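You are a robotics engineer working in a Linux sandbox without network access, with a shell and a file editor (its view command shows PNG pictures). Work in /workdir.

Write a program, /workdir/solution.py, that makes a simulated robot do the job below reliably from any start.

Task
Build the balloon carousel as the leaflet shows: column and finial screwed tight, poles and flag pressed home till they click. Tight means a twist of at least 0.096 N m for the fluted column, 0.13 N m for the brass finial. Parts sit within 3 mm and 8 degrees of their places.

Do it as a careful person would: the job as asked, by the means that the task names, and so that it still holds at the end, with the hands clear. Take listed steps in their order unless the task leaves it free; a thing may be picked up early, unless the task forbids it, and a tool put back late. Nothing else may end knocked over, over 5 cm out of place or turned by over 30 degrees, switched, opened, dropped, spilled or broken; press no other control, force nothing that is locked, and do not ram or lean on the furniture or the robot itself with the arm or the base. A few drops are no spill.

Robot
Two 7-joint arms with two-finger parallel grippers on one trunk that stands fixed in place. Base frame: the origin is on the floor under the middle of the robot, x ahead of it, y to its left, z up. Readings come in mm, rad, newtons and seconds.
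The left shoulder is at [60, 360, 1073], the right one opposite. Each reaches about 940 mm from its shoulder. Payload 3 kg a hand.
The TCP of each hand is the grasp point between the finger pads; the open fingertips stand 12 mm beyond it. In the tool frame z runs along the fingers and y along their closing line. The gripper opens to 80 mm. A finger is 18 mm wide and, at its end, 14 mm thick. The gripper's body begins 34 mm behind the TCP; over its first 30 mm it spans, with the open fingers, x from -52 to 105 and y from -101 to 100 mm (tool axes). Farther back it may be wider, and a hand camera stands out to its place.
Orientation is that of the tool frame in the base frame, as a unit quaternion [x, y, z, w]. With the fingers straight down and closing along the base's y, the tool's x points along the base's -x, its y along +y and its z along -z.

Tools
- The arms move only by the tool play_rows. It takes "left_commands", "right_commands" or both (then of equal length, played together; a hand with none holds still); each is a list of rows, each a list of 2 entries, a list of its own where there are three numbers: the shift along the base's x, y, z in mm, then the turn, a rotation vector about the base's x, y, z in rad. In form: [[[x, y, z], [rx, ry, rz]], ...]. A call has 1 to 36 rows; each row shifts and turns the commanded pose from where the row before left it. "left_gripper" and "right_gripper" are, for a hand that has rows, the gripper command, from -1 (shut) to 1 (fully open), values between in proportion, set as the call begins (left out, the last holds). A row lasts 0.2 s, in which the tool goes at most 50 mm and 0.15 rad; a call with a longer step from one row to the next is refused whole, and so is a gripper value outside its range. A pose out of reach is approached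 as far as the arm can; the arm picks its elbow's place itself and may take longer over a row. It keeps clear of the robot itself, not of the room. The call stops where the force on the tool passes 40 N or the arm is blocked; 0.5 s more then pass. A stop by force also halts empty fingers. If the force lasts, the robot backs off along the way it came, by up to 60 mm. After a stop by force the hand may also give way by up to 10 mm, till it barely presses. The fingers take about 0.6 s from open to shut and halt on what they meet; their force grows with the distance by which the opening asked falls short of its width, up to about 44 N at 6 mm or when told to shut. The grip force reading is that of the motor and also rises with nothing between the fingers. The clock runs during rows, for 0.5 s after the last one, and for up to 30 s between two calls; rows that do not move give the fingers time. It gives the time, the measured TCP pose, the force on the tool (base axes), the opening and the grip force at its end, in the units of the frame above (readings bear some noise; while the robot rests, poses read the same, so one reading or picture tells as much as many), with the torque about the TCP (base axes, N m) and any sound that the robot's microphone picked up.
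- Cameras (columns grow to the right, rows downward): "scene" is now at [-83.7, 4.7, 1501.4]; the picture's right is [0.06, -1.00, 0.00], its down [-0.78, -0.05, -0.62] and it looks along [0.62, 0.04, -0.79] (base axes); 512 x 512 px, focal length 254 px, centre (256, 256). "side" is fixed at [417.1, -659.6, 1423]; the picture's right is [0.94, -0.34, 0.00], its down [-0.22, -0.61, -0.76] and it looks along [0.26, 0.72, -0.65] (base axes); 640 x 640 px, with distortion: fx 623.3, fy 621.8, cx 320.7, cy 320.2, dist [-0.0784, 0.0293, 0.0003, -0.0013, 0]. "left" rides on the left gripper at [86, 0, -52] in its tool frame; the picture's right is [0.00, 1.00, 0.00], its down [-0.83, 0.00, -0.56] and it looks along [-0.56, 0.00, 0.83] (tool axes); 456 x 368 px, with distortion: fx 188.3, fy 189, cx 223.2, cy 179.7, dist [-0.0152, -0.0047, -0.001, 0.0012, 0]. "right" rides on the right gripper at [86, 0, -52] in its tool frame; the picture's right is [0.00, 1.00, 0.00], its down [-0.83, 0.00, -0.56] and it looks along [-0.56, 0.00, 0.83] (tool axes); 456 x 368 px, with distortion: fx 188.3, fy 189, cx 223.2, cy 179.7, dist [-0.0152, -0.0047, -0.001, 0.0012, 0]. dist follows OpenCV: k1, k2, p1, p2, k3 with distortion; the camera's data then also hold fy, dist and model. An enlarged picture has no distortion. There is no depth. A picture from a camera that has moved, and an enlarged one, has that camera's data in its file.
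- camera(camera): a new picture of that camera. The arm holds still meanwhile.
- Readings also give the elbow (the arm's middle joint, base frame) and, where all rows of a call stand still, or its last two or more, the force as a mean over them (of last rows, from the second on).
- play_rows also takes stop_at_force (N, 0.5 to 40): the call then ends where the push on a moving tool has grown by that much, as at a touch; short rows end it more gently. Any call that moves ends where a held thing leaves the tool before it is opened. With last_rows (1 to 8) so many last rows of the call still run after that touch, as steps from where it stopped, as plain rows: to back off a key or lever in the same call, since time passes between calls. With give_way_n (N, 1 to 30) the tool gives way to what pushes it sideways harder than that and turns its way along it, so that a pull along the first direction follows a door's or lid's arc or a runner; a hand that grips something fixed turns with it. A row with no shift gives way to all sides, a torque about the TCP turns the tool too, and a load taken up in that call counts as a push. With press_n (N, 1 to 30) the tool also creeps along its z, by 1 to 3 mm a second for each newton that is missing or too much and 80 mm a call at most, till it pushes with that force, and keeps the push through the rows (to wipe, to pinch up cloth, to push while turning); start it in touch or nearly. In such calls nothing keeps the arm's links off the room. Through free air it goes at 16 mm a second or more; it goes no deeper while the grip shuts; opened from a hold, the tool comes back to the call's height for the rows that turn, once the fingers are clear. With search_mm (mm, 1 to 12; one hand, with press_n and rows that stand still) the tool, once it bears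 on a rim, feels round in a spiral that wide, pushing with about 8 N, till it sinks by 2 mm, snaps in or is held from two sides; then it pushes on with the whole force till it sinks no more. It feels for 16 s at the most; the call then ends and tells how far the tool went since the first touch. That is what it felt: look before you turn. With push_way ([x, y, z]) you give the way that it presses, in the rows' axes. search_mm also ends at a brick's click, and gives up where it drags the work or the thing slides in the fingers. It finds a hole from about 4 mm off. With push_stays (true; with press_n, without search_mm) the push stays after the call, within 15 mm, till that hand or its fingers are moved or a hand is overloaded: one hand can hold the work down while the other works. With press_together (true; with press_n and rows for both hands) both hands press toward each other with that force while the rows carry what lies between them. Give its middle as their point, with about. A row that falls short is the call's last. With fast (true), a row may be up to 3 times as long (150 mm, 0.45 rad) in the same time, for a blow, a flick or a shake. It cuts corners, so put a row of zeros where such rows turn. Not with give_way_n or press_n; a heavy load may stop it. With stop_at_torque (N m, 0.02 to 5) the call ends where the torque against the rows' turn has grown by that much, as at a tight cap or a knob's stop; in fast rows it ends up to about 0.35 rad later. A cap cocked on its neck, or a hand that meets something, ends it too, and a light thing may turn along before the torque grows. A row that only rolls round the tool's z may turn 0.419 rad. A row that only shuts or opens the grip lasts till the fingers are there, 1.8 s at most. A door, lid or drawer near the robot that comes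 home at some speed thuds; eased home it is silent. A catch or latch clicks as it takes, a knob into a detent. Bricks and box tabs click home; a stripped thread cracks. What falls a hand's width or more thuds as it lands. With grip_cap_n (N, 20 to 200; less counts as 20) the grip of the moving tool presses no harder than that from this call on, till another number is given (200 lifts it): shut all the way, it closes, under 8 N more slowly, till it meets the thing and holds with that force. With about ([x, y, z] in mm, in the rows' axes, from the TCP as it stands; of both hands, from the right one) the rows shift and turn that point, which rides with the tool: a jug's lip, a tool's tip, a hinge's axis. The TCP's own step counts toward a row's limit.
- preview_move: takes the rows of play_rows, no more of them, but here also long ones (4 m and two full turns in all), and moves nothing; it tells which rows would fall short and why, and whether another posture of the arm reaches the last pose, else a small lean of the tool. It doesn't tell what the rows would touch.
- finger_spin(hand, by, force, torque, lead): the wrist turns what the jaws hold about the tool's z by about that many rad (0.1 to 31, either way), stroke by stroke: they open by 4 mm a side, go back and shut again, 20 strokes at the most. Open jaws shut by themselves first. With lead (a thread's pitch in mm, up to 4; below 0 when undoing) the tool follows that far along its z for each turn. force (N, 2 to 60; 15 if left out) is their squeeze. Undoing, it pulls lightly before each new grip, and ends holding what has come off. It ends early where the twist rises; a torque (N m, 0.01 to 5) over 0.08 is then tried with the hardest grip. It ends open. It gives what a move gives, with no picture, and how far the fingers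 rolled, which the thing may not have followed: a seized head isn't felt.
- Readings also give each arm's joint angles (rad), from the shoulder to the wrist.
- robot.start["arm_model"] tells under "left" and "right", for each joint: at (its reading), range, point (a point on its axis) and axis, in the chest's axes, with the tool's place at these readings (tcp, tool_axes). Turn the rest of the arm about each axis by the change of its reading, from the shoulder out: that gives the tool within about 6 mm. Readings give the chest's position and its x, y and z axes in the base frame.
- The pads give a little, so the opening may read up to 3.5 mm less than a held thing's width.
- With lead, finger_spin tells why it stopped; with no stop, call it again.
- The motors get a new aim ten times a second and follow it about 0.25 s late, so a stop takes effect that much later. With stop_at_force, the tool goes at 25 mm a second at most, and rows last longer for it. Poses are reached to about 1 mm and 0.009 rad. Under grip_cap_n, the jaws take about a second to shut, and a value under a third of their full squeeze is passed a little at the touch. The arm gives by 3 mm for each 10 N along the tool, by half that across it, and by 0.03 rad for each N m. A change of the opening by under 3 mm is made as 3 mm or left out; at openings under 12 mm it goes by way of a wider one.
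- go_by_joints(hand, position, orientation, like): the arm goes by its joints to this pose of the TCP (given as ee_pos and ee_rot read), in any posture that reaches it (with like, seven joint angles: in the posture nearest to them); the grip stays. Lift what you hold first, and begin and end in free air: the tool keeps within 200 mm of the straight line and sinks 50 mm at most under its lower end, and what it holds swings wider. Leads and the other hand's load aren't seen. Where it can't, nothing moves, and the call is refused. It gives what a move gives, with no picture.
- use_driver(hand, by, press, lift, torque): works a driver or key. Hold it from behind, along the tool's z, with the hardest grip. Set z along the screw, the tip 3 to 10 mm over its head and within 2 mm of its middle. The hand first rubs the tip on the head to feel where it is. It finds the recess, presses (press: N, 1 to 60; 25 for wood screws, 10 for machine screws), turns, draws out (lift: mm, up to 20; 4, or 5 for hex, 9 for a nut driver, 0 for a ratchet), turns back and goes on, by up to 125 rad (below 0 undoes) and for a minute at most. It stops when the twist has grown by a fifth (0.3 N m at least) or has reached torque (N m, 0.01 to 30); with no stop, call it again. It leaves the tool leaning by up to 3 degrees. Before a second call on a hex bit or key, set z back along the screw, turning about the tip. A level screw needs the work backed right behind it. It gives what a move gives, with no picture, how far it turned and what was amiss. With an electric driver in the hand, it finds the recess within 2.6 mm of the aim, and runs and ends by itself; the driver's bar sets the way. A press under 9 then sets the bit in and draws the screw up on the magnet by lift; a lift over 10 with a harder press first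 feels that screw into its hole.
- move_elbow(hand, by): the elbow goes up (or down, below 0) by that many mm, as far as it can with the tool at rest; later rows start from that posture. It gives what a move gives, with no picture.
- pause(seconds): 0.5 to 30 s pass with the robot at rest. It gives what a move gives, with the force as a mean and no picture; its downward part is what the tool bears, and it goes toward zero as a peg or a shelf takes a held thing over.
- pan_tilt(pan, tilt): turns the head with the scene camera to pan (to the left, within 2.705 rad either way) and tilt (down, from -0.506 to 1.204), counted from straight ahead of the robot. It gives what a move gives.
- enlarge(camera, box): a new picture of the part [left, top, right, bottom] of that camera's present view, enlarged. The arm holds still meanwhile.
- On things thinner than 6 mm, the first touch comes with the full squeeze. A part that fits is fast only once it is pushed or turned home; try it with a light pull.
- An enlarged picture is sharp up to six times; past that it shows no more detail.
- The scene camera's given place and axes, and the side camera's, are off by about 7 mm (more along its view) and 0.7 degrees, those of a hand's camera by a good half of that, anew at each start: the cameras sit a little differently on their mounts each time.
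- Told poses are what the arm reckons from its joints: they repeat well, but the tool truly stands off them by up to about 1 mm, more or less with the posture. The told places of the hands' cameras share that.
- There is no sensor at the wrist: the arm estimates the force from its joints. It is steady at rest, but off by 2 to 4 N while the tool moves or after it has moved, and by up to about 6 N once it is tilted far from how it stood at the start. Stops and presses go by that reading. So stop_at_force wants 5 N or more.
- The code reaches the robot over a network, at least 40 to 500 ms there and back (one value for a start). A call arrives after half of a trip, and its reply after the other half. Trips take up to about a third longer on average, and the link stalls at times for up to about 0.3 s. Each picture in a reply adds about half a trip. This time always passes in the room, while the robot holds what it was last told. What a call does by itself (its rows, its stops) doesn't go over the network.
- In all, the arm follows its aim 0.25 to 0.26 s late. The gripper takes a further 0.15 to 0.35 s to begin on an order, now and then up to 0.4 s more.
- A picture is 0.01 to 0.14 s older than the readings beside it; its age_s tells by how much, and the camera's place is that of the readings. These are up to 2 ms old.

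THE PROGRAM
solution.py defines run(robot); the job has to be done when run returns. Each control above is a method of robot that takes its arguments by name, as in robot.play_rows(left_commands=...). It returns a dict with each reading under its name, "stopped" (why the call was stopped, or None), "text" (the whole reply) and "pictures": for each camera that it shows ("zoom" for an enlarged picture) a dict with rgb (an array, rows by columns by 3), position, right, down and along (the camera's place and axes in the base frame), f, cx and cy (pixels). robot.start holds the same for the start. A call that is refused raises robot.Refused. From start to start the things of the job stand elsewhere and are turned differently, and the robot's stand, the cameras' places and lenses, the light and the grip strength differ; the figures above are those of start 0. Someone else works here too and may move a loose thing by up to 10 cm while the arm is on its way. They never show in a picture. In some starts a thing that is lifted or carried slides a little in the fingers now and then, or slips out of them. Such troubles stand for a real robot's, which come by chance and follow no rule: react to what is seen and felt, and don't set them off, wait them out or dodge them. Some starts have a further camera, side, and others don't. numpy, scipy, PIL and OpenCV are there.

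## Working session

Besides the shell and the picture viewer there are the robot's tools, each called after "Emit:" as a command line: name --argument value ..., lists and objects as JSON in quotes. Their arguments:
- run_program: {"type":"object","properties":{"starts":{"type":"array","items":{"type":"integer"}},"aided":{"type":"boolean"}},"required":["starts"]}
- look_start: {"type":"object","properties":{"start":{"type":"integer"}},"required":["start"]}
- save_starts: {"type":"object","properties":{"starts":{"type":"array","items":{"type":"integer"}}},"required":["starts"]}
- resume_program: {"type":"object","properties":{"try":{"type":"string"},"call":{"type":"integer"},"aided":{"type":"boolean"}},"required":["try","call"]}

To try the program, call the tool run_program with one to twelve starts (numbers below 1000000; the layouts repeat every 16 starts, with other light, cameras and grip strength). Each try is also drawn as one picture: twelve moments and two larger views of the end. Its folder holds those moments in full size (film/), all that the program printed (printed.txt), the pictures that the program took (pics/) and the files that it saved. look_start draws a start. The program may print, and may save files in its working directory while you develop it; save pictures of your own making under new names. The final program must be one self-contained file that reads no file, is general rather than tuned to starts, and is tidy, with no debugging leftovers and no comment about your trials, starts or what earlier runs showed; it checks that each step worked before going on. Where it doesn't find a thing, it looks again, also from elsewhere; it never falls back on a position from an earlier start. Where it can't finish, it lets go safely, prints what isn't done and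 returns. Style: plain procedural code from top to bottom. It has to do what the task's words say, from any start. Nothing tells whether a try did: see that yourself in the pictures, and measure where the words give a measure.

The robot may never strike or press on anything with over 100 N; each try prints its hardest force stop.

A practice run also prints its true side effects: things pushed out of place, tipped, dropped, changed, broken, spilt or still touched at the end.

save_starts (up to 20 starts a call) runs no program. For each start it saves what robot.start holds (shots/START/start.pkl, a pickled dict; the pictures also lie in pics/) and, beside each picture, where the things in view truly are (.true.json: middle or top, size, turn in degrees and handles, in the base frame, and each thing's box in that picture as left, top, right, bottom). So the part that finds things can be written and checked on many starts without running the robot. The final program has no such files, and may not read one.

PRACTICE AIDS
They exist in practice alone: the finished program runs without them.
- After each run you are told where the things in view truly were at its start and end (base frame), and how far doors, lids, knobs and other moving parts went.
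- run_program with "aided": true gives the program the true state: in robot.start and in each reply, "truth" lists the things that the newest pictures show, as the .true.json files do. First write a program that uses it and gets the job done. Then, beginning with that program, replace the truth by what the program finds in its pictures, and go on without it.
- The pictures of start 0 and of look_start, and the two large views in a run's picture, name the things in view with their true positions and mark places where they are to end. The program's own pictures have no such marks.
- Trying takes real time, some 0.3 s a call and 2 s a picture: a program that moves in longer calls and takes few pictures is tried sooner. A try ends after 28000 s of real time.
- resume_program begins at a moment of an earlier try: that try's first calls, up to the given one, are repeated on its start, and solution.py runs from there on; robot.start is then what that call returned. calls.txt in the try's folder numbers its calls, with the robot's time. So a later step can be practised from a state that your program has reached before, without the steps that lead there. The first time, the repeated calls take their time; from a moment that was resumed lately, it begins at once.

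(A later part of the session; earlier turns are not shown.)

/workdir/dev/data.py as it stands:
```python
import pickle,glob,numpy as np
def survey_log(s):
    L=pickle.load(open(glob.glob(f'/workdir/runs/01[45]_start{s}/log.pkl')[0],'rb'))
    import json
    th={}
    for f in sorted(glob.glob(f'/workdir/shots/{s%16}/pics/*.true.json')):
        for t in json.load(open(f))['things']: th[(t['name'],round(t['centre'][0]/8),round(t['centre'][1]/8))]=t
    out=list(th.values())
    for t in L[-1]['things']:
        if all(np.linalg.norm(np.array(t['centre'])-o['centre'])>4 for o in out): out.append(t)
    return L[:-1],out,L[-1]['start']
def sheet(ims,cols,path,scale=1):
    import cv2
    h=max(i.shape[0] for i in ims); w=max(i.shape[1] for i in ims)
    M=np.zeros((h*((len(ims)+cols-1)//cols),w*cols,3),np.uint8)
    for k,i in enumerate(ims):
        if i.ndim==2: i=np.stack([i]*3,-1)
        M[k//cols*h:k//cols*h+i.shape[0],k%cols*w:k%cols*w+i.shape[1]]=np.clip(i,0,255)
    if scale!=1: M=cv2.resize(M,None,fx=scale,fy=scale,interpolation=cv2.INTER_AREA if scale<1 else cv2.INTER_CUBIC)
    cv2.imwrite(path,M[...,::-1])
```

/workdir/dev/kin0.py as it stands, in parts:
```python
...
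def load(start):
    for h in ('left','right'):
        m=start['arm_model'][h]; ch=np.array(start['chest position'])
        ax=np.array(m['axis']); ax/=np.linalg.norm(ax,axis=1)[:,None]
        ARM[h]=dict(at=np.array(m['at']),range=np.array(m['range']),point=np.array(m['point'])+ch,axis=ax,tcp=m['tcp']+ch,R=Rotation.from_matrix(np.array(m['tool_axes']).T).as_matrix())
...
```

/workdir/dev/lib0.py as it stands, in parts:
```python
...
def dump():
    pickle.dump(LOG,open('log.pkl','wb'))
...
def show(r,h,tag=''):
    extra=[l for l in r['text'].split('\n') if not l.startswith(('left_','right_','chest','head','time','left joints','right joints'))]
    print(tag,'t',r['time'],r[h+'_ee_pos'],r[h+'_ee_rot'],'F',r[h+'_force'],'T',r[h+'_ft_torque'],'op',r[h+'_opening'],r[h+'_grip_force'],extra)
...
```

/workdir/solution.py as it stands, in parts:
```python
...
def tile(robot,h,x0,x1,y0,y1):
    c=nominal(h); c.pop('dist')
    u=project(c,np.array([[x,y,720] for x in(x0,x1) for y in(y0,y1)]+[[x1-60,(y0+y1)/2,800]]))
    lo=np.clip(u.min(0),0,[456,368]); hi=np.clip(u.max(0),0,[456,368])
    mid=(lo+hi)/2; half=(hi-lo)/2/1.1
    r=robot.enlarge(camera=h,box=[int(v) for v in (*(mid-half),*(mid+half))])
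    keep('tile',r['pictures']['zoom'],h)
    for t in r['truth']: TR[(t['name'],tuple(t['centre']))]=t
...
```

View /tmp/m1.png

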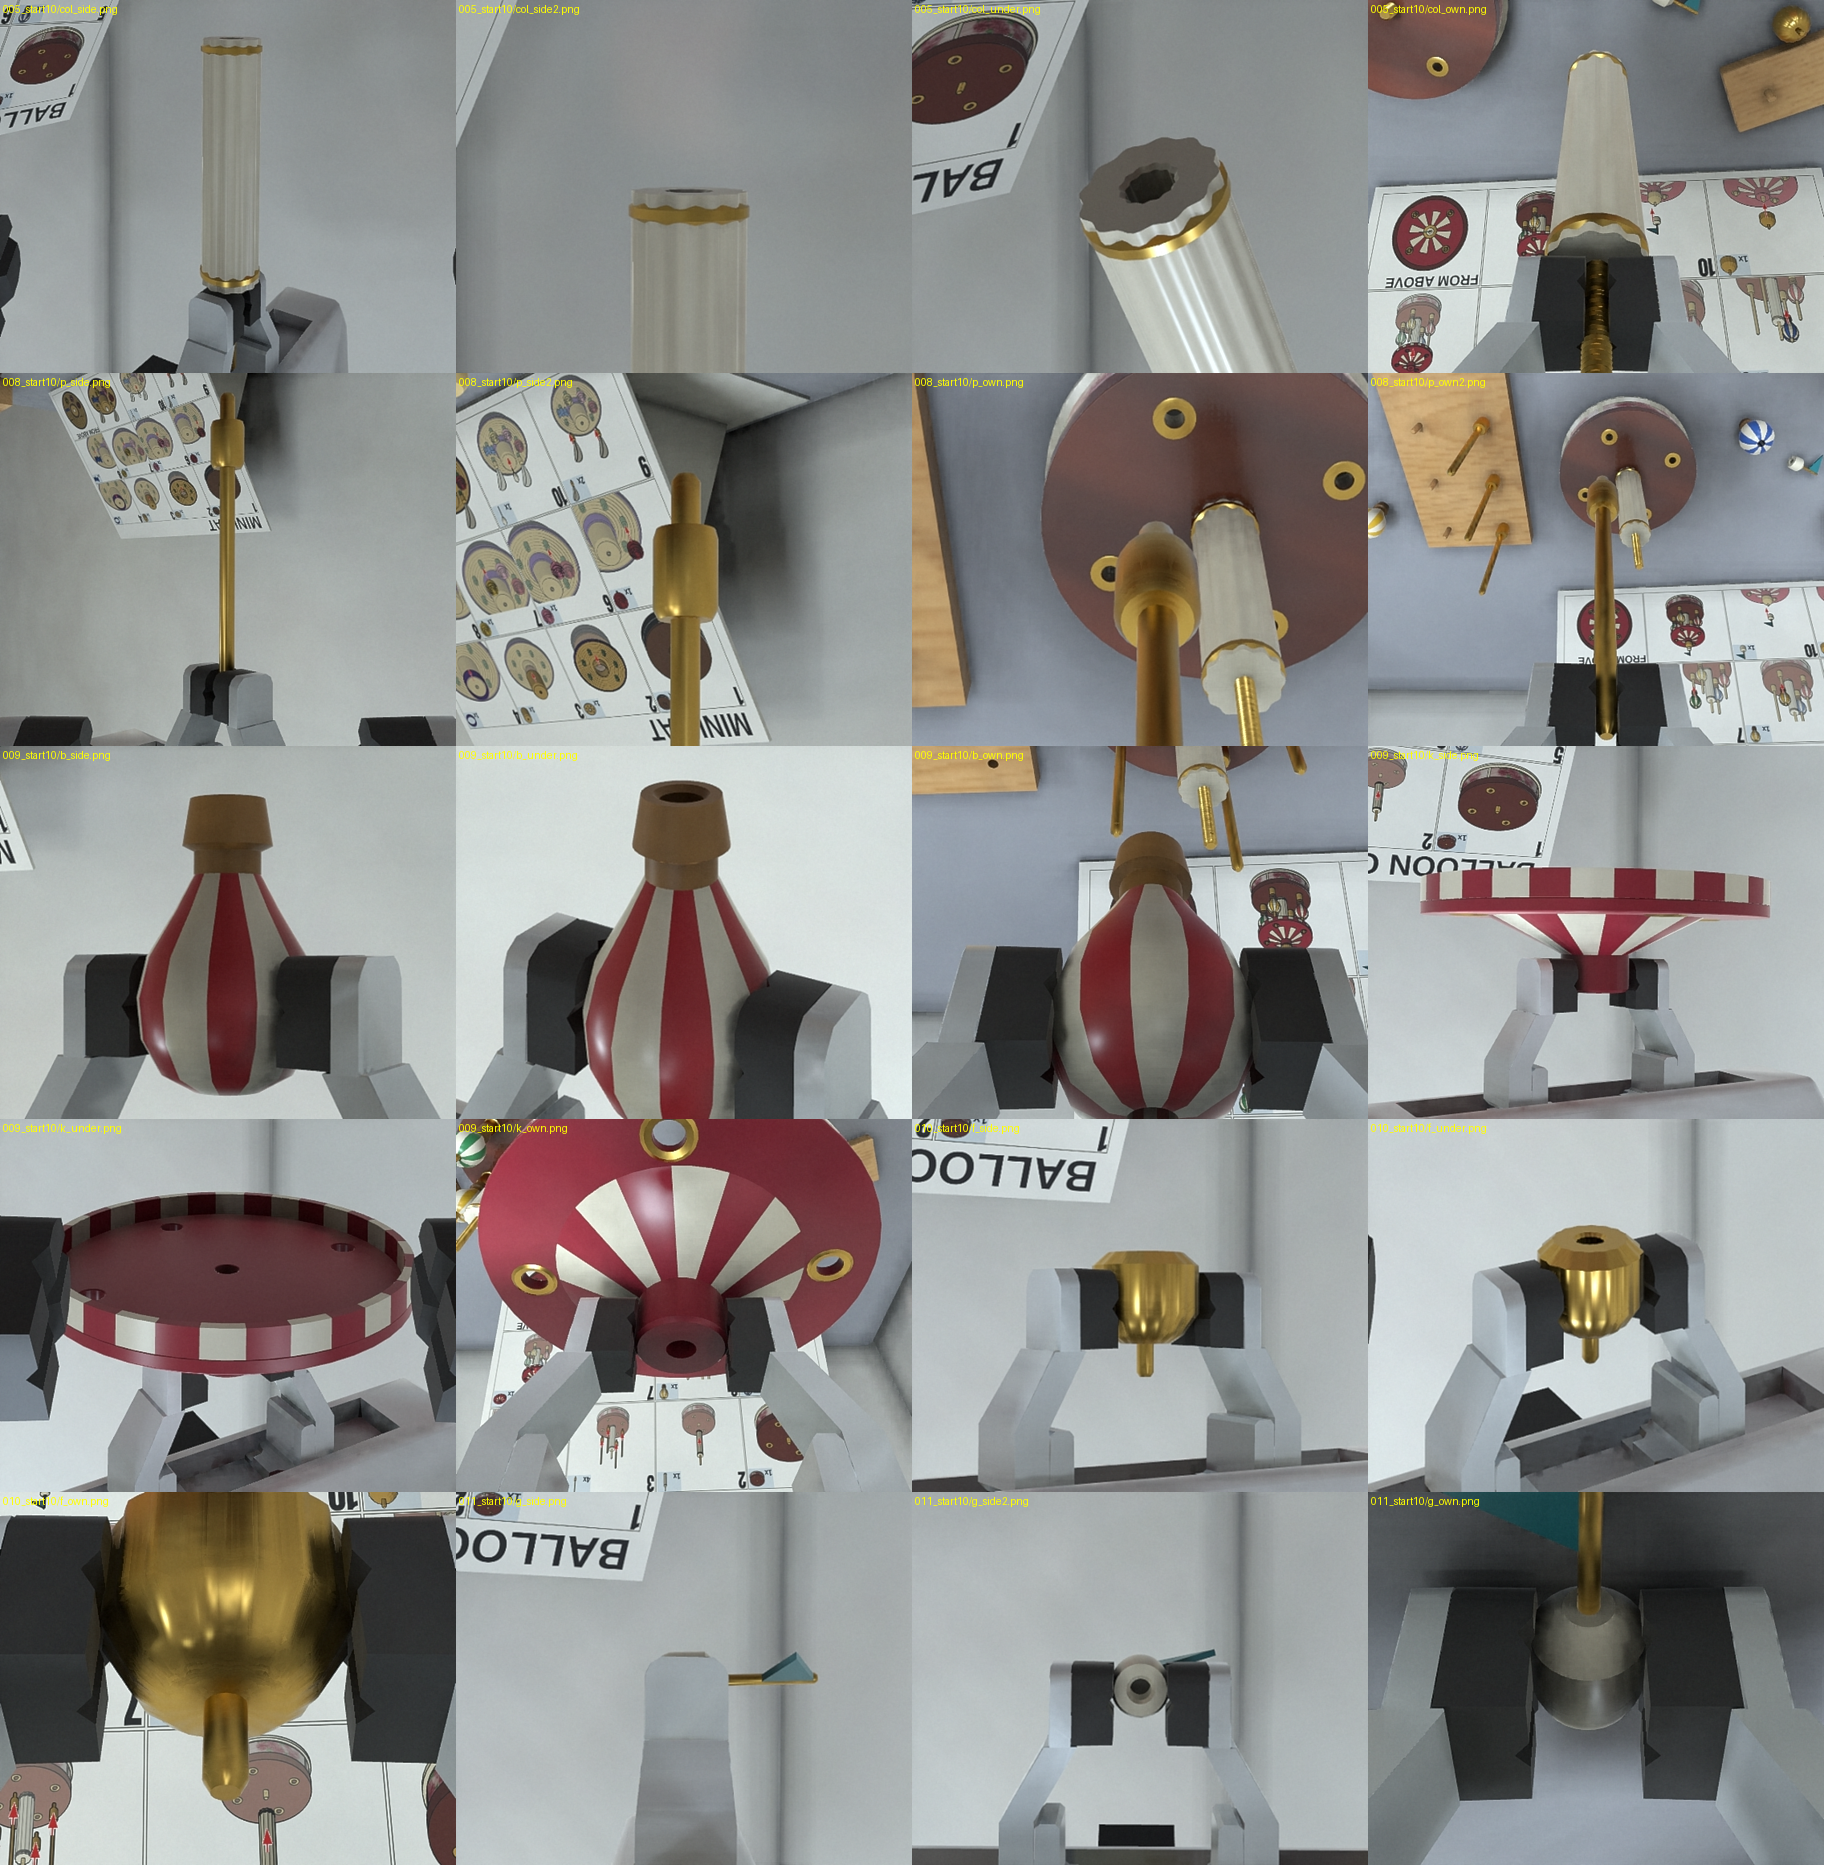

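```bash
cd /workdir; cat > /tmp/c.py <<'E'
import sys; sys.path.insert(0,'dev')
from data import *
import cv2
H=np.zeros((360,100)); out=[]
for s in range(16,32):
    L,T,st=survey_log(s)
    line=[s]
    for h in('left','right'):
        ims=[e['pic']['rgb'] for e in L[2:] if e['hand']==h]
        px=np.concatenate([i[30:330:3,::3].reshape(-1,3) for i in ims[(1 if h=='left' else 0):]]).astype(float)+1
        ch=np.log(px[:,[0,2]]/px[:,[1]])
        m=np.median(ch,0)
        for it in range(4): sel=np.linalg.norm(ch-m,axis=1)<0.05; m=np.median(ch[sel],0)
        g=np.median(px[sel],0); line+=[g.round(),np.percentile(px[sel,1],[2,98]),ch[sel].std(0).round(3)]
        for i in ims:
            b=cv2.GaussianBlur((i/g*0.5).astype(np.float32),(0,0),0.7)
            hsv=cv2.cvtColor(b,cv2.COLOR_RGB2HSV)
            H+=np.histogram2d(((hsv[...,0]+60)%360).ravel(),hsv[...,1].ravel(),bins=(360,100),range=((0,360),(0,1)))[0]
        if h=='left': out.append(np.clip(ims[2]/g*128,0,255))
    print(*line)
V=np.log1p(H.T[::-1]); V=(V/V.max()*255).astype(np.uint8)
V=cv2.applyColorMap(cv2.resize(V,None,fx=4,fy=6,interpolation=cv2.INTER_NEAREST),cv2.COLORMAP_TURBO)
for hh in range(-60,300,20): cv2.putText(V,str(hh),((hh+60)*4,12),0,.4,(255,255,255)); V[14:22,(hh+60)*4]=255
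for ss in range(1,10): cv2.putText(V,str(ss/10),(0,600-ss*60),0,.4,(255,255,255)); V[600-ss*60,::8]=255
cv2.imwrite('/tmp/m1.png',V); sheet(out,4,'/tmp/m2.png',0.8)
E
python3 /tmp/c.py
```

```text
16 [142. 138. 138.] [ 90. 170.] [0.01  0.011] [146. 145. 143.] [ 82. 176.] [0.009 0.009]
17 [135. 134. 133.] [ 88. 155.] [0.011 0.012] [140. 139. 140.] [ 94. 166.] [0.009 0.011]
18 [108. 134. 157.] [ 86. 162.] [0.008 0.01 ] [135. 136. 144.] [ 87. 179.] [0.012 0.013]
19 [141. 137. 129.] [ 90. 167.] [0.009 0.011] [114. 120. 119.] [ 80. 144.] [0.012 0.013]
20 [132. 131. 129.] [ 84. 164.] [0.009 0.011] [126. 127. 126.] [ 80. 153.] [0.013 0.014]
21 [132. 128. 128.] [ 85. 162.] [0.011 0.012] [144. 137. 135.] [ 85. 158.] [0.009 0.01 ]
22 [135. 140. 146.] [ 91. 173.] [0.008 0.011] [133. 130. 129.] [ 84. 153.] [0.014 0.015]
23 [147. 143. 135.] [ 95. 177.] [0.01  0.013] [153. 144. 136.] [ 89. 173.] [0.009 0.011]
24 [131. 135. 140.] [ 85. 165.] [0.01  0.012] [116. 119. 122.] [ 72. 136.] [0.009 0.011]
25 [153. 155. 157.] [ 97. 182.] [0.012 0.013] [142. 127. 120.] [ 83. 146.] [0.012 0.013]
26 [141. 140. 143.] [ 90. 170.] [0.008 0.011] [123. 123. 126.] [ 75. 145.] [0.008 0.01 ]
27 [111. 118. 124.] [ 77. 149.] [0.011 0.012] [128. 134. 139.] [ 80. 162.] [0.009 0.012]
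28 [130. 124. 121.] [ 82. 149.] [0.012 0.012] [139. 137. 138.] [ 94. 162.] [0.011 0.012]
29 [134. 126. 119.] [ 88. 157.] [0.009 0.011] [138. 138. 133.] [ 89. 160.] [0.009 0.011]
30 [136. 133. 131.] [ 92. 163.] [0.009 0.011] [108. 108. 109.] [ 72. 134.] [0.01  0.011]
31 [139. 136. 135.] [ 87. 160.] [0.012 0.013] [115. 114. 114.] [ 74. 135.] [0.009 0.011]
```

View /tmp/m1.png

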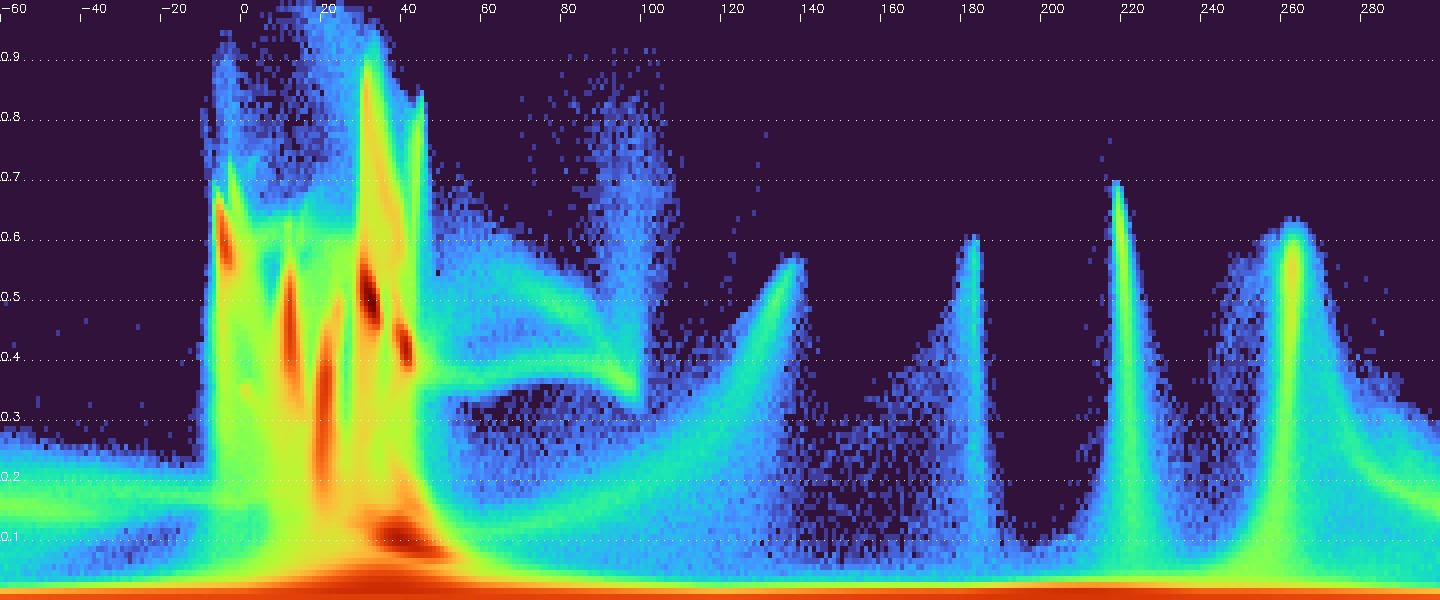

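View /tmp/m2.png

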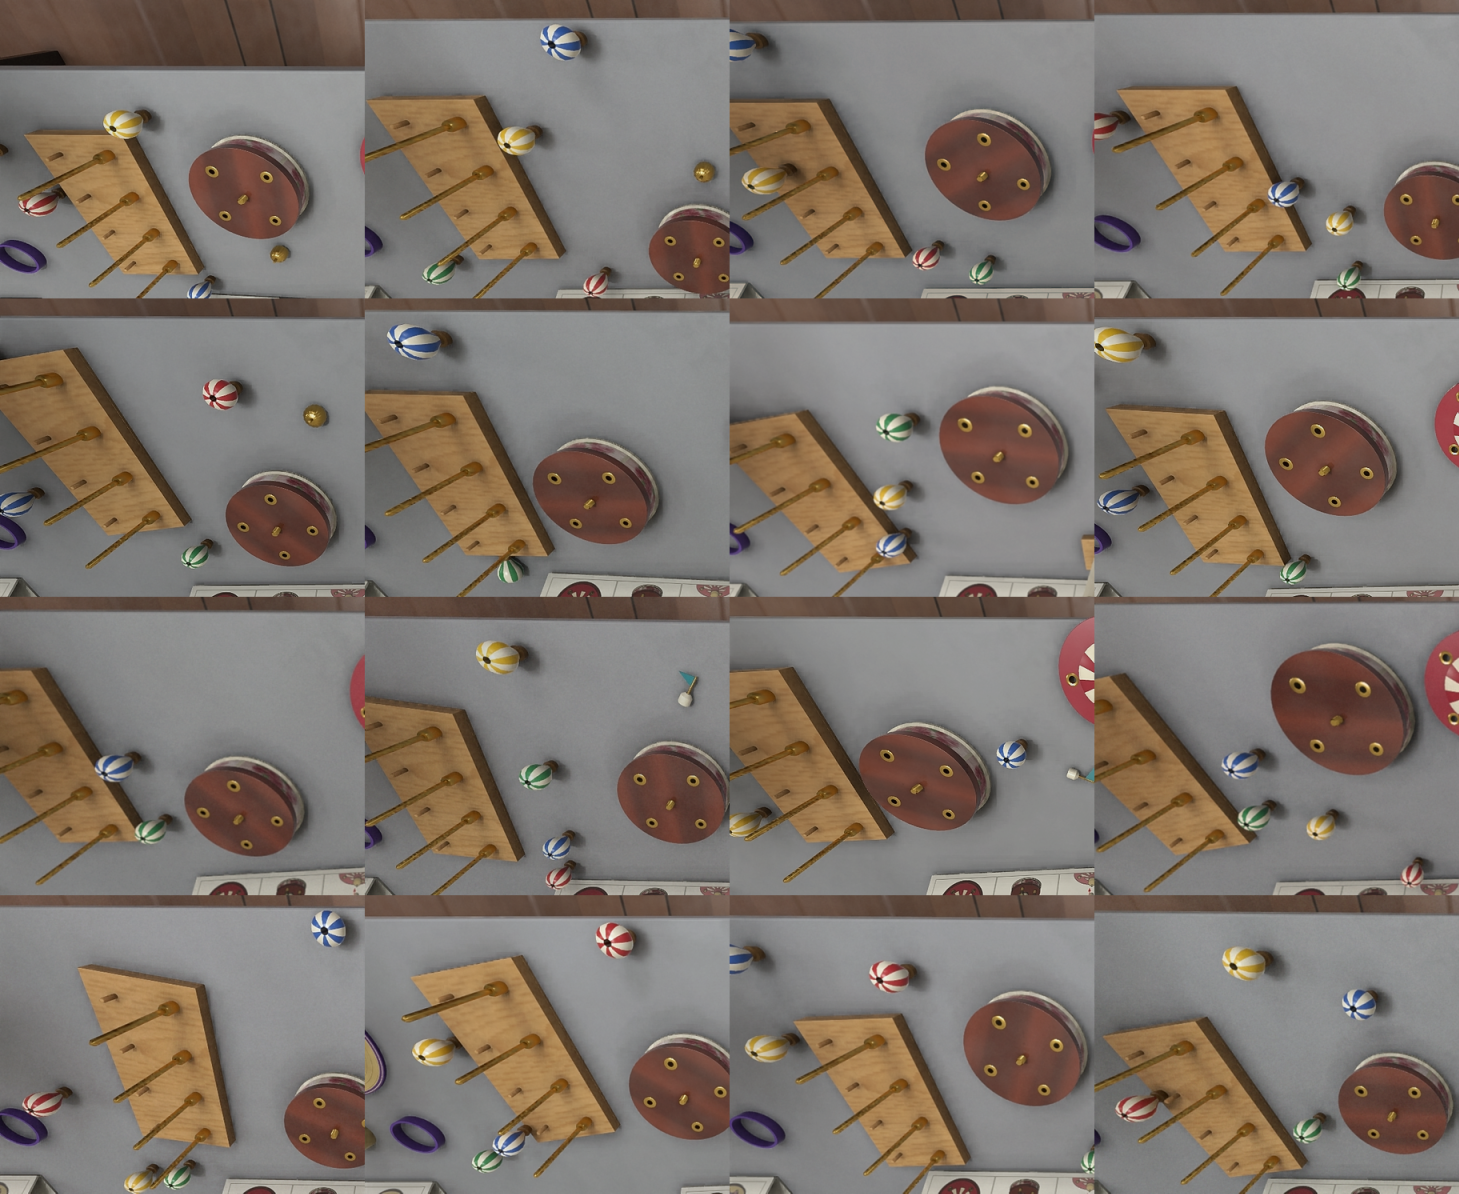

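```bash
mkdir -p /workdir/src; cd /workdir; cat > src/a_head.py <<'E'
"""Build the balloon carousel with two arms.

Lengths are in mm and angles in rad. A pose is a pair (place, axes), the axes
being the columns of a rotation matrix. A part's own frame has its origin at
its foot and its z along its axis.
"""
import cv2
import numpy as np
from scipy import ndimage
from scipy.optimize import least_squares
from scipy.spatial.transform import Rotation

HANDS = ("left", "right")
UP = np.array([0.0, 0.0, 1.0])
LEVEL = np.eye(3)
FINGERS_DOWN = np.diag([-1.0, 1.0, -1.0])
CAMERA_AT = np.array([86.3, 0.0, -52.0])
CAMERA_AXES = np.array([[0.0, -0.8269, -0.5623], [1.0, 0.0, 0.0], [0.0, -0.5623, 0.8269]])

state = {}  # the latest readings, and all that is known about the arms and the room
things = {}  # the parts by name, each with its kind and pose


# ---------------------------------------------------------------- geometry

def turn(vector):
    """Rotation matrices of rotation vectors."""
    vector = np.asarray(vector, float)
    return Rotation.from_rotvec(vector.reshape(-1, 3)).as_matrix().reshape(vector.shape[:-1] + (3, 3))


def turn_vector(axes):
    """Rotation vectors of rotation matrices."""
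    return Rotation.from_matrix(axes.reshape(-1, 3, 3)).as_rotvec().reshape(axes.shape[:-2] + (3,))


def about(axis, angle):
    """Rotation matrices about x, y or z (0, 1, 2)."""
    return turn(np.multiply.outer(angle, LEVEL[axis]))


def unit(vector):
    return vector / np.maximum(np.linalg.norm(vector, axis=-1, keepdims=True), 1e-9)


def place_points(pose, points):
    """Points given in a pose's frame, in the outer frame; the pose may be many poses."""
    return points @ np.swapaxes(pose[1], -1, -2) + pose[0][..., None, :]


def compose(outer, inner):
    return outer[0] + (outer[1] @ inner[0][..., None])[..., 0], outer[1] @ inner[1]


def invert(pose):
    back = np.swapaxes(pose[1], -1, -2)
    return -(back @ pose[0][..., None])[..., 0], back


def raised(pose, height):
    return pose[0] + height * UP, pose[1]


def heading(axes):
    """The direction of a frame's x, seen from above."""
    return np.arctan2(axes[..., 1, 0], axes[..., 0, 0])


def tilt(axes):
    """The angle between a frame's z and the vertical."""
    return np.arccos(np.clip(axes[..., 2, 2], -1, 1))


def wrap(angle, period=2 * np.pi):
    return (angle + period / 2) % period - period / 2


def ring(radius, height, count, centre=(0, 0)):
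    angle = (np.arange(count) + 0.5) * 2 * np.pi / count
    return np.stack([centre[0] + radius * np.cos(angle), centre[1] + radius * np.sin(angle),
                     np.full(count, float(height))], 1)


def on_axis(low, high, count):
    return np.outer(np.linspace(low, high, count), UP)


def grid(*ranges):
    return np.stack(np.meshgrid(*ranges, indexing="ij"), -1).reshape(-1, len(ranges))
E
cat > src/b_parts.py <<'E'


# ---------------------------------------------------------------- the parts

BASE_TOP = 42.0
SOCKETS = np.array([[46.0, 0, 0], [0, 46.0, 0], [-46.0, 0, 0], [0, -46.0, 0]])
PENNANT = np.array([[1.2, 0, 23.0], [20.0, 0, 29.0], [1.2, 0, 35.0]])
BULB = np.concatenate([ring(9, 27, 6), ring(11, 35, 8), ring(7, 42, 6), ring(5, 34, 5)])

# profile: the outline as (radius, height, whether that corner shows as a line)
# circles: lines on flat faces as (x, y, height, radius, the way the face looks)
# marks:   (colour, points that show it, the share of them that should)
# key:     the middle and the radius of the patch that shows the first mark's colour
SHAPES = {
    "base": dict(
        profile=[(0, 0, 0), (68, 0, 0), (68, 3, 0), (63, 4, 0), (63, 34, 0), (65, 34, 0), (65, 42, 1), (4, 42, 0),
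                 (4, 52.8, 0), (2.8, 54, 0), (0, 54, 0)],
        circles=[(x, y, 42.4, r, 1) for x, y, _ in SOCKETS for r in (7.4, 3.3)],
        marks=[("mahogany", np.concatenate([ring(26, 42, 12), ring(59, 42, 16)]), 0.6),
               ("brass", np.concatenate([ring(5.4, 42.4, 4, at) for at in SOCKETS]), 0.5)],
        key=((0, 0, 42), 55)),
    "column": dict(
        profile=[(0, 0, 0), (11.5, 0, 0), (11.5, 3, 0), (12, 3, 1), (12, 5.5, 1), (11.5, 5.5, 0), (11.5, 96.5, 0),
                 (12, 96.5, 1), (12, 99, 1), (11.5, 99, 0), (11.5, 102, 0), (3, 102, 1), (3, 138, 0), (2, 139, 0),
                 (0, 139, 0)],
        circles=[],
        marks=[("brass", on_axis(108, 136, 8), 0.7), ("cream", on_axis(12, 75, 10), 0.7)],
        key=((0, 0, 120), 4)),
    "pole": dict(
        profile=[(0, 0, 0), (2, 0, 0), (3, 1.5, 0), (3, 11, 0), (6, 11, 0), (6.5, 12, 0), (6.5, 30, 0), (5.5, 31, 0),
                 (3, 31, 0), (3, 119, 0), (1.5, 122, 0), (0, 122, 0)],
        circles=[],
        marks=[("brass", np.concatenate([ring(4, 16, 4), ring(4, 26, 4)]), 0.7), ("brass", on_axis(36, 75, 8), 0.7),
               ("brass", on_axis(80, 119, 8), 0.7)],
        key=((0, 0, 21), 6)),
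    "balloon": dict(
        profile=[(0, 0, 0), (6.2, 0, 0), (7.5, 9, 1), (5.5, 9, 0), (5.5, 13, 1), (12.5, 26, 0), (15.5, 34, 0),
                 (15, 40, 0), (11, 47, 0), (5, 50, 0), (0, 50, 0)],
        circles=[(0, 0, 50, 3.6, 1), (0, 0, 0, 4.2, -1)],
        marks=[("own", BULB, 0.3), ("cream", BULB, 0.2)],
        key=((0, 0, 35), 12)),
    "canopy": dict(
        profile=[(0, 0, 0), (60, 0, 0), (60, 14, 0), (59, 15, 0), (40, 15, 0), (12, 26, 0), (12, 38, 1), (0, 38, 0)],
        circles=[(x, y, 16, r, 1) for x, y, _ in SOCKETS for r in (6.9, 4)] + [(0, 0, 38, 4, 1)],
        marks=[("red", ring(56, 15, 24), 0.7), ("cream", ring(30, 19, 23), 0.25),
               ("brass", np.concatenate([ring(5.5, 16, 4, at) for at in SOCKETS]), 0.4)],
        key=((0, 0, 15), 55)),
    "finial": dict(
        profile=[(0, 0, 0), (10, 0, 0), (12.4, 3, 0), (12.4, 13, 0), (10.5, 18, 0), (5, 21, 0), (2, 21, 0), (2, 28, 0),
                 (1.2, 29, 0), (0, 29, 0)],
        circles=[(0, 0, 0, 3.6, -1)],
        marks=[("brass", np.concatenate([ring(9, 5, 6), ring(9, 13, 6), on_axis(8, 26, 4)]), 0.75)],
        key=((0, 0, 10), 10)),
    "flag": dict(
        profile=[(0, 0, 0), (7, 0, 1), (7, 10, 0), (2.5, 14, 0), (1.2, 14, 0), (1.2, 36, 0), (0, 36, 0)],
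        circles=[(0, 0, 0, 3.2, -1)],
        marks=[("teal", np.array([[4, 0, 26.5], [4, 0, 31.5], [8, 0, 29.0], [12, 0, 29.0]]), 0.6),
               ("cream", np.concatenate([ring(4, 3, 3), ring(4, 8, 3)]), 0.6), ("brass", on_axis(17, 22, 3), 0.2)],
        key=((7.5, 0, 29), 4)),
}
E
cat > src/c_vision.py <<'E'


# ---------------------------------------------------------------- pictures

def make_view(hand, picture, opening):
    """A picture with its camera's pose and the pose of the tool that carries the camera."""
    axes = turn(turn_vector(np.stack([picture["right"], picture["down"], picture["along"]], 1)))
    told = (np.array(picture["position"], float), axes)
    return dict(hand=hand, rgb=picture["rgb"], f=picture["f"], told=told, opening=opening,
                centre=np.array([picture["cx"], picture["cy"]]) - 0.5,
                tool=compose(told, invert((CAMERA_AT, CAMERA_AXES))))


def camera_pose(view, offset=None):
    """Where the camera truly is: its told pose, corrected by how it sits on its mount."""
    offset = state["offset"][view["hand"]] if offset is None else offset
    return compose(view["told"], (offset[:3], turn(offset[3:])))


def project(view, points, offset=None):
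    """Pixels and depths of points."""
    eye, axes = camera_pose(view, offset)
    seen = (points - eye) @ axes
    depth = np.maximum(seen[..., 2], 1.0)
    return seen[..., :2] / depth[..., None] * view["f"] + view["centre"], depth


def in_frame(view, pixels, border=3):
    height, width = view["rgb"].shape[:2]
    return ((pixels > border) & (pixels < [width - 1 - border, height - 1 - border])).all(-1)


def lookup(image, pixels):
    """Values at the nearest pixels."""
    column = np.clip(np.rint(pixels[..., 0]), 0, image.shape[1] - 1).astype(int)
    row = np.clip(np.rint(pixels[..., 1]), 0, image.shape[0] - 1).astype(int)
    return image[row, column]


def balance_white(views):
    """The table is grey and fills most of these pictures: its colour gives the camera's cast."""
    pixels = np.concatenate([view["rgb"][::4, ::4].reshape(-1, 3) for view in views]) + 1.0
    chroma = np.log(pixels[:, [0, 2]] / pixels[:, [1]])
    counts, reds, blues = np.histogram2d(*chroma.T, bins=100, range=[(-0.5, 0.5)] * 2)
    counts = ndimage.gaussian_filter(counts, 1.2)
    peaks = np.argwhere((counts == ndimage.maximum_filter(counts, 5)) & (counts > 0.35 * counts.max()))
    red, blue = peaks[np.argmax(peaks[:, 1] - peaks[:, 0])]  # walls and paper are warmer than the table
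    grey = np.linalg.norm(chroma - [reds[red] + 0.005, blues[blue] + 0.005], axis=1) < 0.04
    return np.median(pixels[grey], 0)


def balanced(view, blur):
    return cv2.GaussianBlur((view["rgb"] / state["white"][view["hand"]]).astype(np.float32), (0, 0), blur)


def colour_mask(view, colour):
    """The pixels of a view that have a named colour."""
    if "colours" not in view:
        hue, strength, light = cv2.split(cv2.cvtColor(balanced(view, 0.7), cv2.COLOR_RGB2HSV))
        hue = (hue + 60) % 360 - 60

        def having(low, high, least, most=1.1):
            return (hue > low) & (hue < high) & (strength > least) & (strength < most)

        view["colours"] = dict(
            table=(strength < 0.05) & (light > 0.3), cream=having(15, 75, 0.055, 0.3) & (light > 0.35),
            red=having(-16, 5, 0.3), mahogany=having(5, 18, 0.2), wood=having(27, 36, 0.4, 0.68),
            brass=having(24, 52, 0.58) | having(37, 52, 0.48), yellow=having(38, 52, 0.47),
            green=having(108, 150, 0.22), teal=having(160, 198, 0.2), blue=having(207, 236, 0.25))
    return view["colours"][colour]


def gradients(view):
    """Slopes of the picture's three colours along its rows and columns, in units of its grain."""
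    if "slopes" not in view:
        image = np.log(balanced(view, 1.0) + 0.2)
        slopes = [cv2.Sobel(image, cv2.CV_32F, *order, ksize=3) / 8 for order in ((1, 0), (0, 1))]
        grain = np.percentile(np.sqrt((slopes[0] ** 2 + slopes[1] ** 2).sum(2)), 30)
        view["slopes"] = [slope / (0.012 + 2 * grain) for slope in slopes]
    return view["slopes"]


def edge_strength(right, down, normal):
    """How much of an edge with this normal the slopes show."""
    across = right * normal[..., :1] + down * normal[..., 1:]
    along = right * normal[..., 1:] - down * normal[..., :1]
    return np.maximum(np.sqrt((across ** 2).sum(-1)) - 1.2 * np.sqrt((along ** 2).sum(-1)), 0)


def edge_maps(view):
    """For each pixel and twelve directions, how surely an edge runs there."""
    if "edges" not in view:
        right, down = gradients(view)
        xx, xy, yy = (right * right).sum(2), (right * down).sum(2), (down * down).sum(2)
        maps = []
        for angle in np.arange(12) * np.pi / 12:
            c, s = float(np.cos(angle)), float(np.sin(angle))
            across = np.abs(c * c * xx + 2 * c * s * xy + s * s * yy)
            strength = np.maximum(np.sqrt(across) - 1.5 * np.sqrt(np.abs(xx + yy - across)), 0)
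            maps.append((255 * strength / (strength + 1)).astype(np.uint8))
        view["edges"] = np.stack(maps, 2)
    return view["edges"]


# ---------------------------------------------------------------- what a part looks like

def outline(kind, eye, spacing):
    """Points and directions of the lines that a part shows to an eye, all in the part's frame."""
    shape = SHAPES[kind]
    radius, height, drawn = np.array(shape["profile"], float).T
    step_r, step_z = np.diff(radius), np.diff(height)
    distance, bearing = np.hypot(eye[0], eye[1]), np.arctan2(eye[1], eye[0])
    points, ways = [], []

    def add_line(start, end):
        count = int(round(np.linalg.norm(end - start) / spacing))
        share = (np.arange(count)[:, None] + 0.5) / max(count, 1)
        points.append(start + share * (end - start))
        ways.append(np.tile(unit(end - start), (count, 1)))

    def add_circle(x, y, z, r, keep):
        rim = ring(r, z, max(12, int(2 * np.pi * r / min(spacing, 0.6 * r))))
        rim = rim[keep(rim[:, :2] @ eye[:2] / r)]
        points.append(rim + [x, y, 0])
        ways.append(np.cross(UP, rim) / r)

    def faces_eye(i, toward):
        return step_z[i] * (toward - radius[i]) - step_r[i] * (eye[2] - height[i]) > 0

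    for i in range(1, len(radius) - 1):
        convex = step_r[i - 1] * step_z[i] - step_z[i - 1] * step_r[i] > 0

        def shows(toward):
            lower, upper = faces_eye(i - 1, toward), faces_eye(i, toward)
            return ((lower != upper) & convex) | (lower & upper & bool(drawn[i]))

        add_circle(0, 0, height[i], radius[i], shows)
        if step_z[i] > 0:
            cosine = (radius[i] + step_r[i] / step_z[i] * (eye[2] - height[i])) / max(distance, 1e-6)
            for side in (-1, 1) if abs(cosine) < 1 else ():
                angle = bearing + side * np.arccos(cosine)
                out = np.array([np.cos(angle), np.sin(angle), 0])
                add_line(radius[i] * out + height[i] * UP, radius[i + 1] * out + height[i + 1] * UP)
    for x, y, z, r, way in shape["circles"]:
        if way * (eye[2] - z) > 0.25 * np.linalg.norm(eye):
            add_circle(x, y, z, r, lambda toward: np.ones(len(toward), bool))
    if kind == "flag":
        add_line(PENNANT[0], PENNANT[1])
        add_line(PENNANT[1], PENNANT[2])
    points, ways = np.concatenate(points), np.concatenate(ways)
    free = ~behind_solid(kind, eye, points, -0.3)
    return points[free], ways[free]


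def behind_solid(kind, eye, points, margin):
    """Which points a part hides from an eye, all in the part's frame."""
    radius, height, _ = np.array(SHAPES[kind]["profile"][1:-1], float).T
    rays = eye - points
    flat = np.maximum((rays[:, :2] ** 2).sum(1), 1e-6)
    nearest = -(points[:, :2] * rays[:, :2]).sum(1) / flat
    half = (radius.max() + 1) / np.sqrt(flat)
    ends = np.sort((np.array([0, height[-1]]) - points[:, 2:]) / (rays[:, 2:] + 1e-9), 1)
    first = np.clip(np.maximum(nearest - half, ends[:, 0]), 0.6 / np.linalg.norm(rays, axis=1), 1)
    last = np.clip(np.minimum(nearest + half, ends[:, 1]), first, 1)
    shares = np.concatenate([np.linspace(first, last, 20, axis=1), np.clip(nearest, first, last)[:, None]], 1)
    path = points[:, None] + shares[..., None] * rays[:, None]
    limit = np.interp(path[..., 2], height + 1e-6 * np.arange(len(height)), radius, left=-9, right=-9)
    return (np.hypot(path[..., 0], path[..., 1]) < limit + margin).any(1)


def hand_boxes(opening):
    """The hand as boxes in the tool frame, each as its lowest and its highest corner."""
    gap = opening / 2
    boxes = [((-9, gap, -10), (9, gap + 14, 12)), ((-10.5, gap + 3, -34), (10.5, gap + 27, -10))]
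    boxes += [((a[0], -b[1], a[2]), (b[0], -a[1], b[2])) for a, b in boxes]
    boxes += [((-20, -102, -60), (20, 102, -34)), ((-31, -102, -100), (31, 102, -52)),
              ((-53, -30, -84), (-20, 30, -45)), ((20, -9, -92), (90, 9, -58)), ((76, -14, -82), (114, 14, -44))]
    return np.array(boxes, float)


def behind_fingers(tool, opening, eye, points):
    """Which points the hand hides from its own camera."""
    start, rays = (eye - tool[0]) @ tool[1], (points - eye) @ tool[1]
    boxes = hand_boxes(opening)[:5] + [[-1, -0.8, -1], [1, 0.8, 1]]
    shares = (boxes - start) / (rays[..., None, None, :] + 1e-9)
    enter, leave = shares.min(-2).max(-1), shares.max(-2).min(-1)
    return ((enter < leave) & (enter < 1) & (leave > 0)).any(-1)


def visible(view, points, skip=()):
    """Which points neither the hand, a board nor another known part hides."""
    eye = camera_pose(view)[0]
    free = ~behind_fingers(view["tool"], view["opening"], eye, points) & (points[:, 2] > ground(points) - 2)
    for name, thing in things.items():
        if name not in skip:
            place, axes = thing["pose"]
            free &= ~behind_solid(thing["kind"], (eye - place) @ axes, (points - place) @ axes,
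                                  0.5 if thing["kind"] in ("pole", "column", "balloon") else -0.3)
    return free


def seen_edges(view, kind, pose, skip):
    """The edges that a part at a pose would show in a view: points, pixels, normals and pixels per mm."""
    eye = (camera_pose(view)[0] - pose[0]) @ pose[1]
    spacing = {"base": 2.5, "canopy": 2.5, "column": 1.6, "pole": 1.5, "balloon": 1.1}.get(kind, 0.7)
    points, ways = outline(kind, eye, spacing)
    points, ways = place_points(pose, points), ways @ pose[1].T
    pixels, depth = project(view, points)
    along = unit(project(view, points + 0.1 * ways)[0] - pixels)
    keep = in_frame(view, pixels)
    keep[keep] = visible(view, points[keep], skip)
    return points[keep], pixels[keep], along[keep][:, ::-1] * [1, -1], view["f"] / depth[keep]


def match_edges(view, kind, pose, skip, reach):
    """Each expected edge point with the nearest edge in the picture, looked for within a reach."""
    points, pixels, normals, scale = seen_edges(view, kind, pose, skip)
    if len(points) < 8:
        return None
    span = max(2.0, reach * float(scale.mean()))
    steps = np.arange(-int(span) - 2, int(span) + 3)
    spots = (pixels[:, None] + steps[:, None] * normals[:, None]).astype(np.float32)
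    right, down = [cv2.remap(slope, spots, None, cv2.INTER_LINEAR) for slope in gradients(view)]
    strength = edge_strength(right, down, normals[:, None])
    before, at, after = strength[:, :-2], strength[:, 1:-1], strength[:, 2:]
    sure = at ** 2 / (at ** 2 + 1) * ((at >= before) & (at > after))
    best = (np.arange(len(points)), (sure * np.sqrt(at) ** 0.5 * np.exp(-(steps[1:-1] / span) ** 2)).argmax(1))
    bend = np.minimum(before[best] - 2 * at[best] + after[best], -1e-6)
    miss = steps[1:-1][best[1]] + np.clip((before[best] - after[best]) / (2 * bend), -0.5, 0.5)
    return dict(view=view, points=points, normals=normals, scale=scale, sure=sure[best], miss=miss / scale,
                aim=(pixels * normals).sum(1) + miss, grain=np.hypot(0.5 / scale, 0.15))


def slide(views, kind, pose, skip, ways, reach):
    """Shift a pose along two directions to where its edges best meet those of the pictures."""
    step = reach / 14
    shifts = grid(*[np.arange(-14, 15) * step] * 2) @ ways
    total = -0.02 * np.linalg.norm(shifts, axis=1) / reach
    for view in views:
        points, _, normals, scale = seen_edges(view, kind, pose, skip)
        if len(points) >= 8:
            size = 2 * int(0.5 * step * scale.mean()) + 1
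            maps = cv2.dilate(edge_maps(view), np.ones((size, size), np.uint8))
            layer = np.rint(np.arctan2(normals[:, 1], normals[:, 0]) * 12 / np.pi).astype(int) % 12
            pixels = np.clip(np.rint(project(view, points + shifts[:, None])[0]), 0, np.array(maps.shape[1::-1]) - 1)
            total += maps[pixels[..., 1].astype(int), pixels[..., 0].astype(int), layer].mean(1) / 255
    return pose[0] + shifts[total.argmax()], pose[1]


def fit(views, kind, pose, skip, spread, frame=LEVEL, reaches=(2.5, 1.5, 1.0, 0.6, 0.4)):
    """Fit a part's edges to the pictures' edges.

    The spread tells how far the pose may shift along and turn about the axes of a frame. Returns the pose and the
    share of its edges that the pictures bear out.
    """
    middle = np.array(SHAPES[kind]["key"][0]) * UP
    place, axes = pose[0] + pose[1] @ middle, pose[1]
    stiffness = np.diag(1 / np.asarray(spread, float) ** 2)
    moved, support = np.zeros(6), 0.0
    for reach in reaches:
        found = [match_edges(view, kind, (place - axes @ middle, axes), skip, reach) for view in views]
        found = [match for match in found if match]
        if not found:
            return pose, 0.0
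        slopes = []
        for match in found:
            eye, camera = camera_pose(match["view"])
            seen = (match["points"] - eye) @ camera
            normal = match["normals"]
            pull = np.column_stack([normal, -(normal * seen[:, :2]).sum(1) / seen[:, 2]]) @ camera.T
            slopes.append(np.concatenate([pull @ frame, np.cross(match["points"] - place, pull) @ frame], 1))
        slopes = np.concatenate(slopes)
        miss, sure, grain = [np.concatenate([match[key] for match in found]) for key in ("miss", "sure", "grain")]
        change = np.zeros(6)
        for width in (0.8 * reach, 0.5 * reach, 0.3 * reach, 0.3 * reach):
            left = miss - slopes @ change
            weight = sure / (1 + left ** 2 / (width ** 2 + grain ** 2)) ** 2 / grain ** 2 * 25 * len(found) / len(miss)
            change = np.linalg.solve((slopes.T * weight) @ slopes + stiffness,
                                     (slopes.T * weight) @ miss - stiffness @ moved)
        support = float(np.mean(sure * np.exp(-((miss - slopes @ change) / (2.5 * grain)) ** 2)))
        moved += change
        place, axes = place + frame @ change[:3], turn(frame @ change[3:]) @ axes
    return (place - axes @ middle, axes), support
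E
cat > dev/vt.py <<'E'
import sys,pickle,time; sys.path.insert(0,'/workdir/dev')
from data import *
import glob
for f in sorted(glob.glob('/workdir/src/[a-y]_*.py')): exec(compile(open(f).read(),f,'exec'))
np.set_printoptions(suppress=True,linewidth=200,precision=2)
if 'ground' not in globals():
    def ground(p): return np.full(len(p),720.)
state.update(offset={h:np.zeros(6) for h in HANDS},white={h:np.array([135.,135,135]) for h in HANDS},table=720.)
def draw(view,items,scale=2,skip=()):
    im=cv2.resize(view['rgb'],None,fx=scale,fy=scale,interpolation=cv2.INTER_CUBIC).copy()
    for it in items:
        kind,pose=it[:2]
        P,u,n,k=seen_edges(view,kind,pose,skip or tuple(it[2:]))
        for x,y in (u+.5)*scale-.5: cv2.circle(im,(int(round(x)),int(round(y))),0 if scale<2 else 1,(0,255,255),-1)
    return im
def logview(run,name):
    for e in pickle.load(open(f'/workdir/runs/{run}/log.pkl','rb')):
        if e['name']==name:
            v=make_view(e['hand'],e['pic'],e['read'][e['hand']+'_opening']); v['read']=e['read']; return v
def toolpose(r,h): return np.array(r[h+'_ee_pos']),Rotation.from_quat(r[h+'_ee_rot']).as_matrix()
E
python3 - <<'E'
import pickle
for r in ['005_start10','006_start10','008_start10','009_start10','010_start10','011_start10']:
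    print(r,[(e['name'],e['hand']) for e in pickle.load(open(f'/workdir/runs/{r}/log.pkl','rb'))])
E
```

```text
005_start10 [('col_own', 'left'), ('col_side', 'right'), ('col_side2', 'right'), ('col_under', 'right')]
006_start10 [('c0', 'left'), ('c1', 'left'), ('c2', 'left'), ('c3', 'left'), ('c4', 'left'), ('c5', 'left')]
008_start10 [('p_side', 'left'), ('p_side2', 'left'), ('p_own', 'right'), ('p_own2', 'right'), ('p0_0', 'right'), ('p0_1', 'right'), ('p1_0', 'right'), ('p1_1', 'right'), ('p2_0', 'right'), ('p2_1', 'right'), ('p3_0', 'right'), ('p3_1', 'right')]
009_start10 [('b_side', 'left'), ('b_own', 'right'), ('b_under', 'left'), ('b0_0', 'right'), ('b0_1', 'right'), ('b1_0', 'right'), ('b1_1', 'right'), ('b2_0', 'right'), ('b2_1', 'right'), ('b3_0', 'right'), ('b3_1', 'right'), ('k_table', 'left'), ('k_own0', 'left'), ('k_own', 'left'), ('k_side', 'right'), ('k_under', 'right'), ('hand0', 'right'), ('hand1', 'right'), ('hand2', 'right')]
010_start10 [('k0', 'left'), ('k1', 'left'), ('k2', 'left'), ('f_own', 'left'), ('f_side', 'right'), ('f_under', 'right'), ('hand_a', 'right'), ('hand_b', 'right'), ('f0', 'left'), ('f1', 'left')]
011_start10 [('g_table', 'left'), ('g_own', 'left'), ('g_side', 'right'), ('g_side2', 'right'), ('g_side3', 'right')]
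```

```bash
cd /workdir; cat > /tmp/p.py <<'E'
exec(open('/workdir/dev/vt.py').read())
FLIP=np.diag([-1.,1,-1])
def held(run,name,kind,holder,s):
    v=logview(run,name); T=toolpose(v['read'],holder)
    pose=compose(T,(np.array([0,0,s]),FLIP))
    cam=camera_pose(v)[1]
    if v['hand']!=holder: pose=slide([v],kind,pose,(),cam.T[:2],14)
    pose,sup=fit([v],kind,pose,(),[5,5,5,.03,.03,.001],T[1],(3,2,1.5,1,.6,.4))
    print(name,round(sup,2),compose(invert(T),pose)[0])
    return v,kind,pose
items=[held('005_start10','col_side','column','left',114),held('005_start10','col_side2','column','left',114),held('005_start10','col_under','column','left',114),held('005_start10','col_own','column','left',114),
held('008_start10','p_side','pole','right',119),held('008_start10','p_side2','pole','right',119),held('008_start10','p_own','pole','right',119),held('008_start10','p_own2','pole','right',119),
held('009_start10','b_side','balloon','right',39),held('009_start10','b_under','balloon','right',39),held('009_start10','b_own','balloon','right',39),held('009_start10','k_side','canopy','left',39),
held('010_start10','f_side','finial','left',16.5),held('010_start10','f_under','finial','left',16.5),held('010_start10','f_own','finial','left',16.5)]
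pickle.dump(items,open('/tmp/items.pkl','wb'))
sheet([draw(v,[(k,p)],1) for v,k,p in items],4,'/tmp/m1.png')
E
python3 /tmp/p.py
```

```text
col_side 0.67 [ -0.12  -0.95 115.3 ]
col_side2 0.74 [ -1.45   1.02 114.56]
col_under 0.73 [  0.68   1.96 114.12]
col_own 0.69 [  9.09  -0.46 107.32]
p_side 0.7 [ -1.13  -2.24 125.48]
p_side2 0.74 [  2.98   2.51 123.51]
p_own 0.76 [ -3.59   1.06 124.95]
p_own2 0.59 [ -0.67   0.81 118.71]
b_side 0.66 [ 3.99  2.87 43.17]
b_under 0.64 [ 4.72  2.66 43.79]
b_own 0.75 [-0.83  1.45 39.14]
k_side 0.35 [ 1.86 -2.01 43.42]
f_side 0.64 [-5.73  1.38 17.85]
f_under 0.57 [-4.82  0.66 16.74]
f_own 0.62 [ 3.36  0.92 17.64]
```

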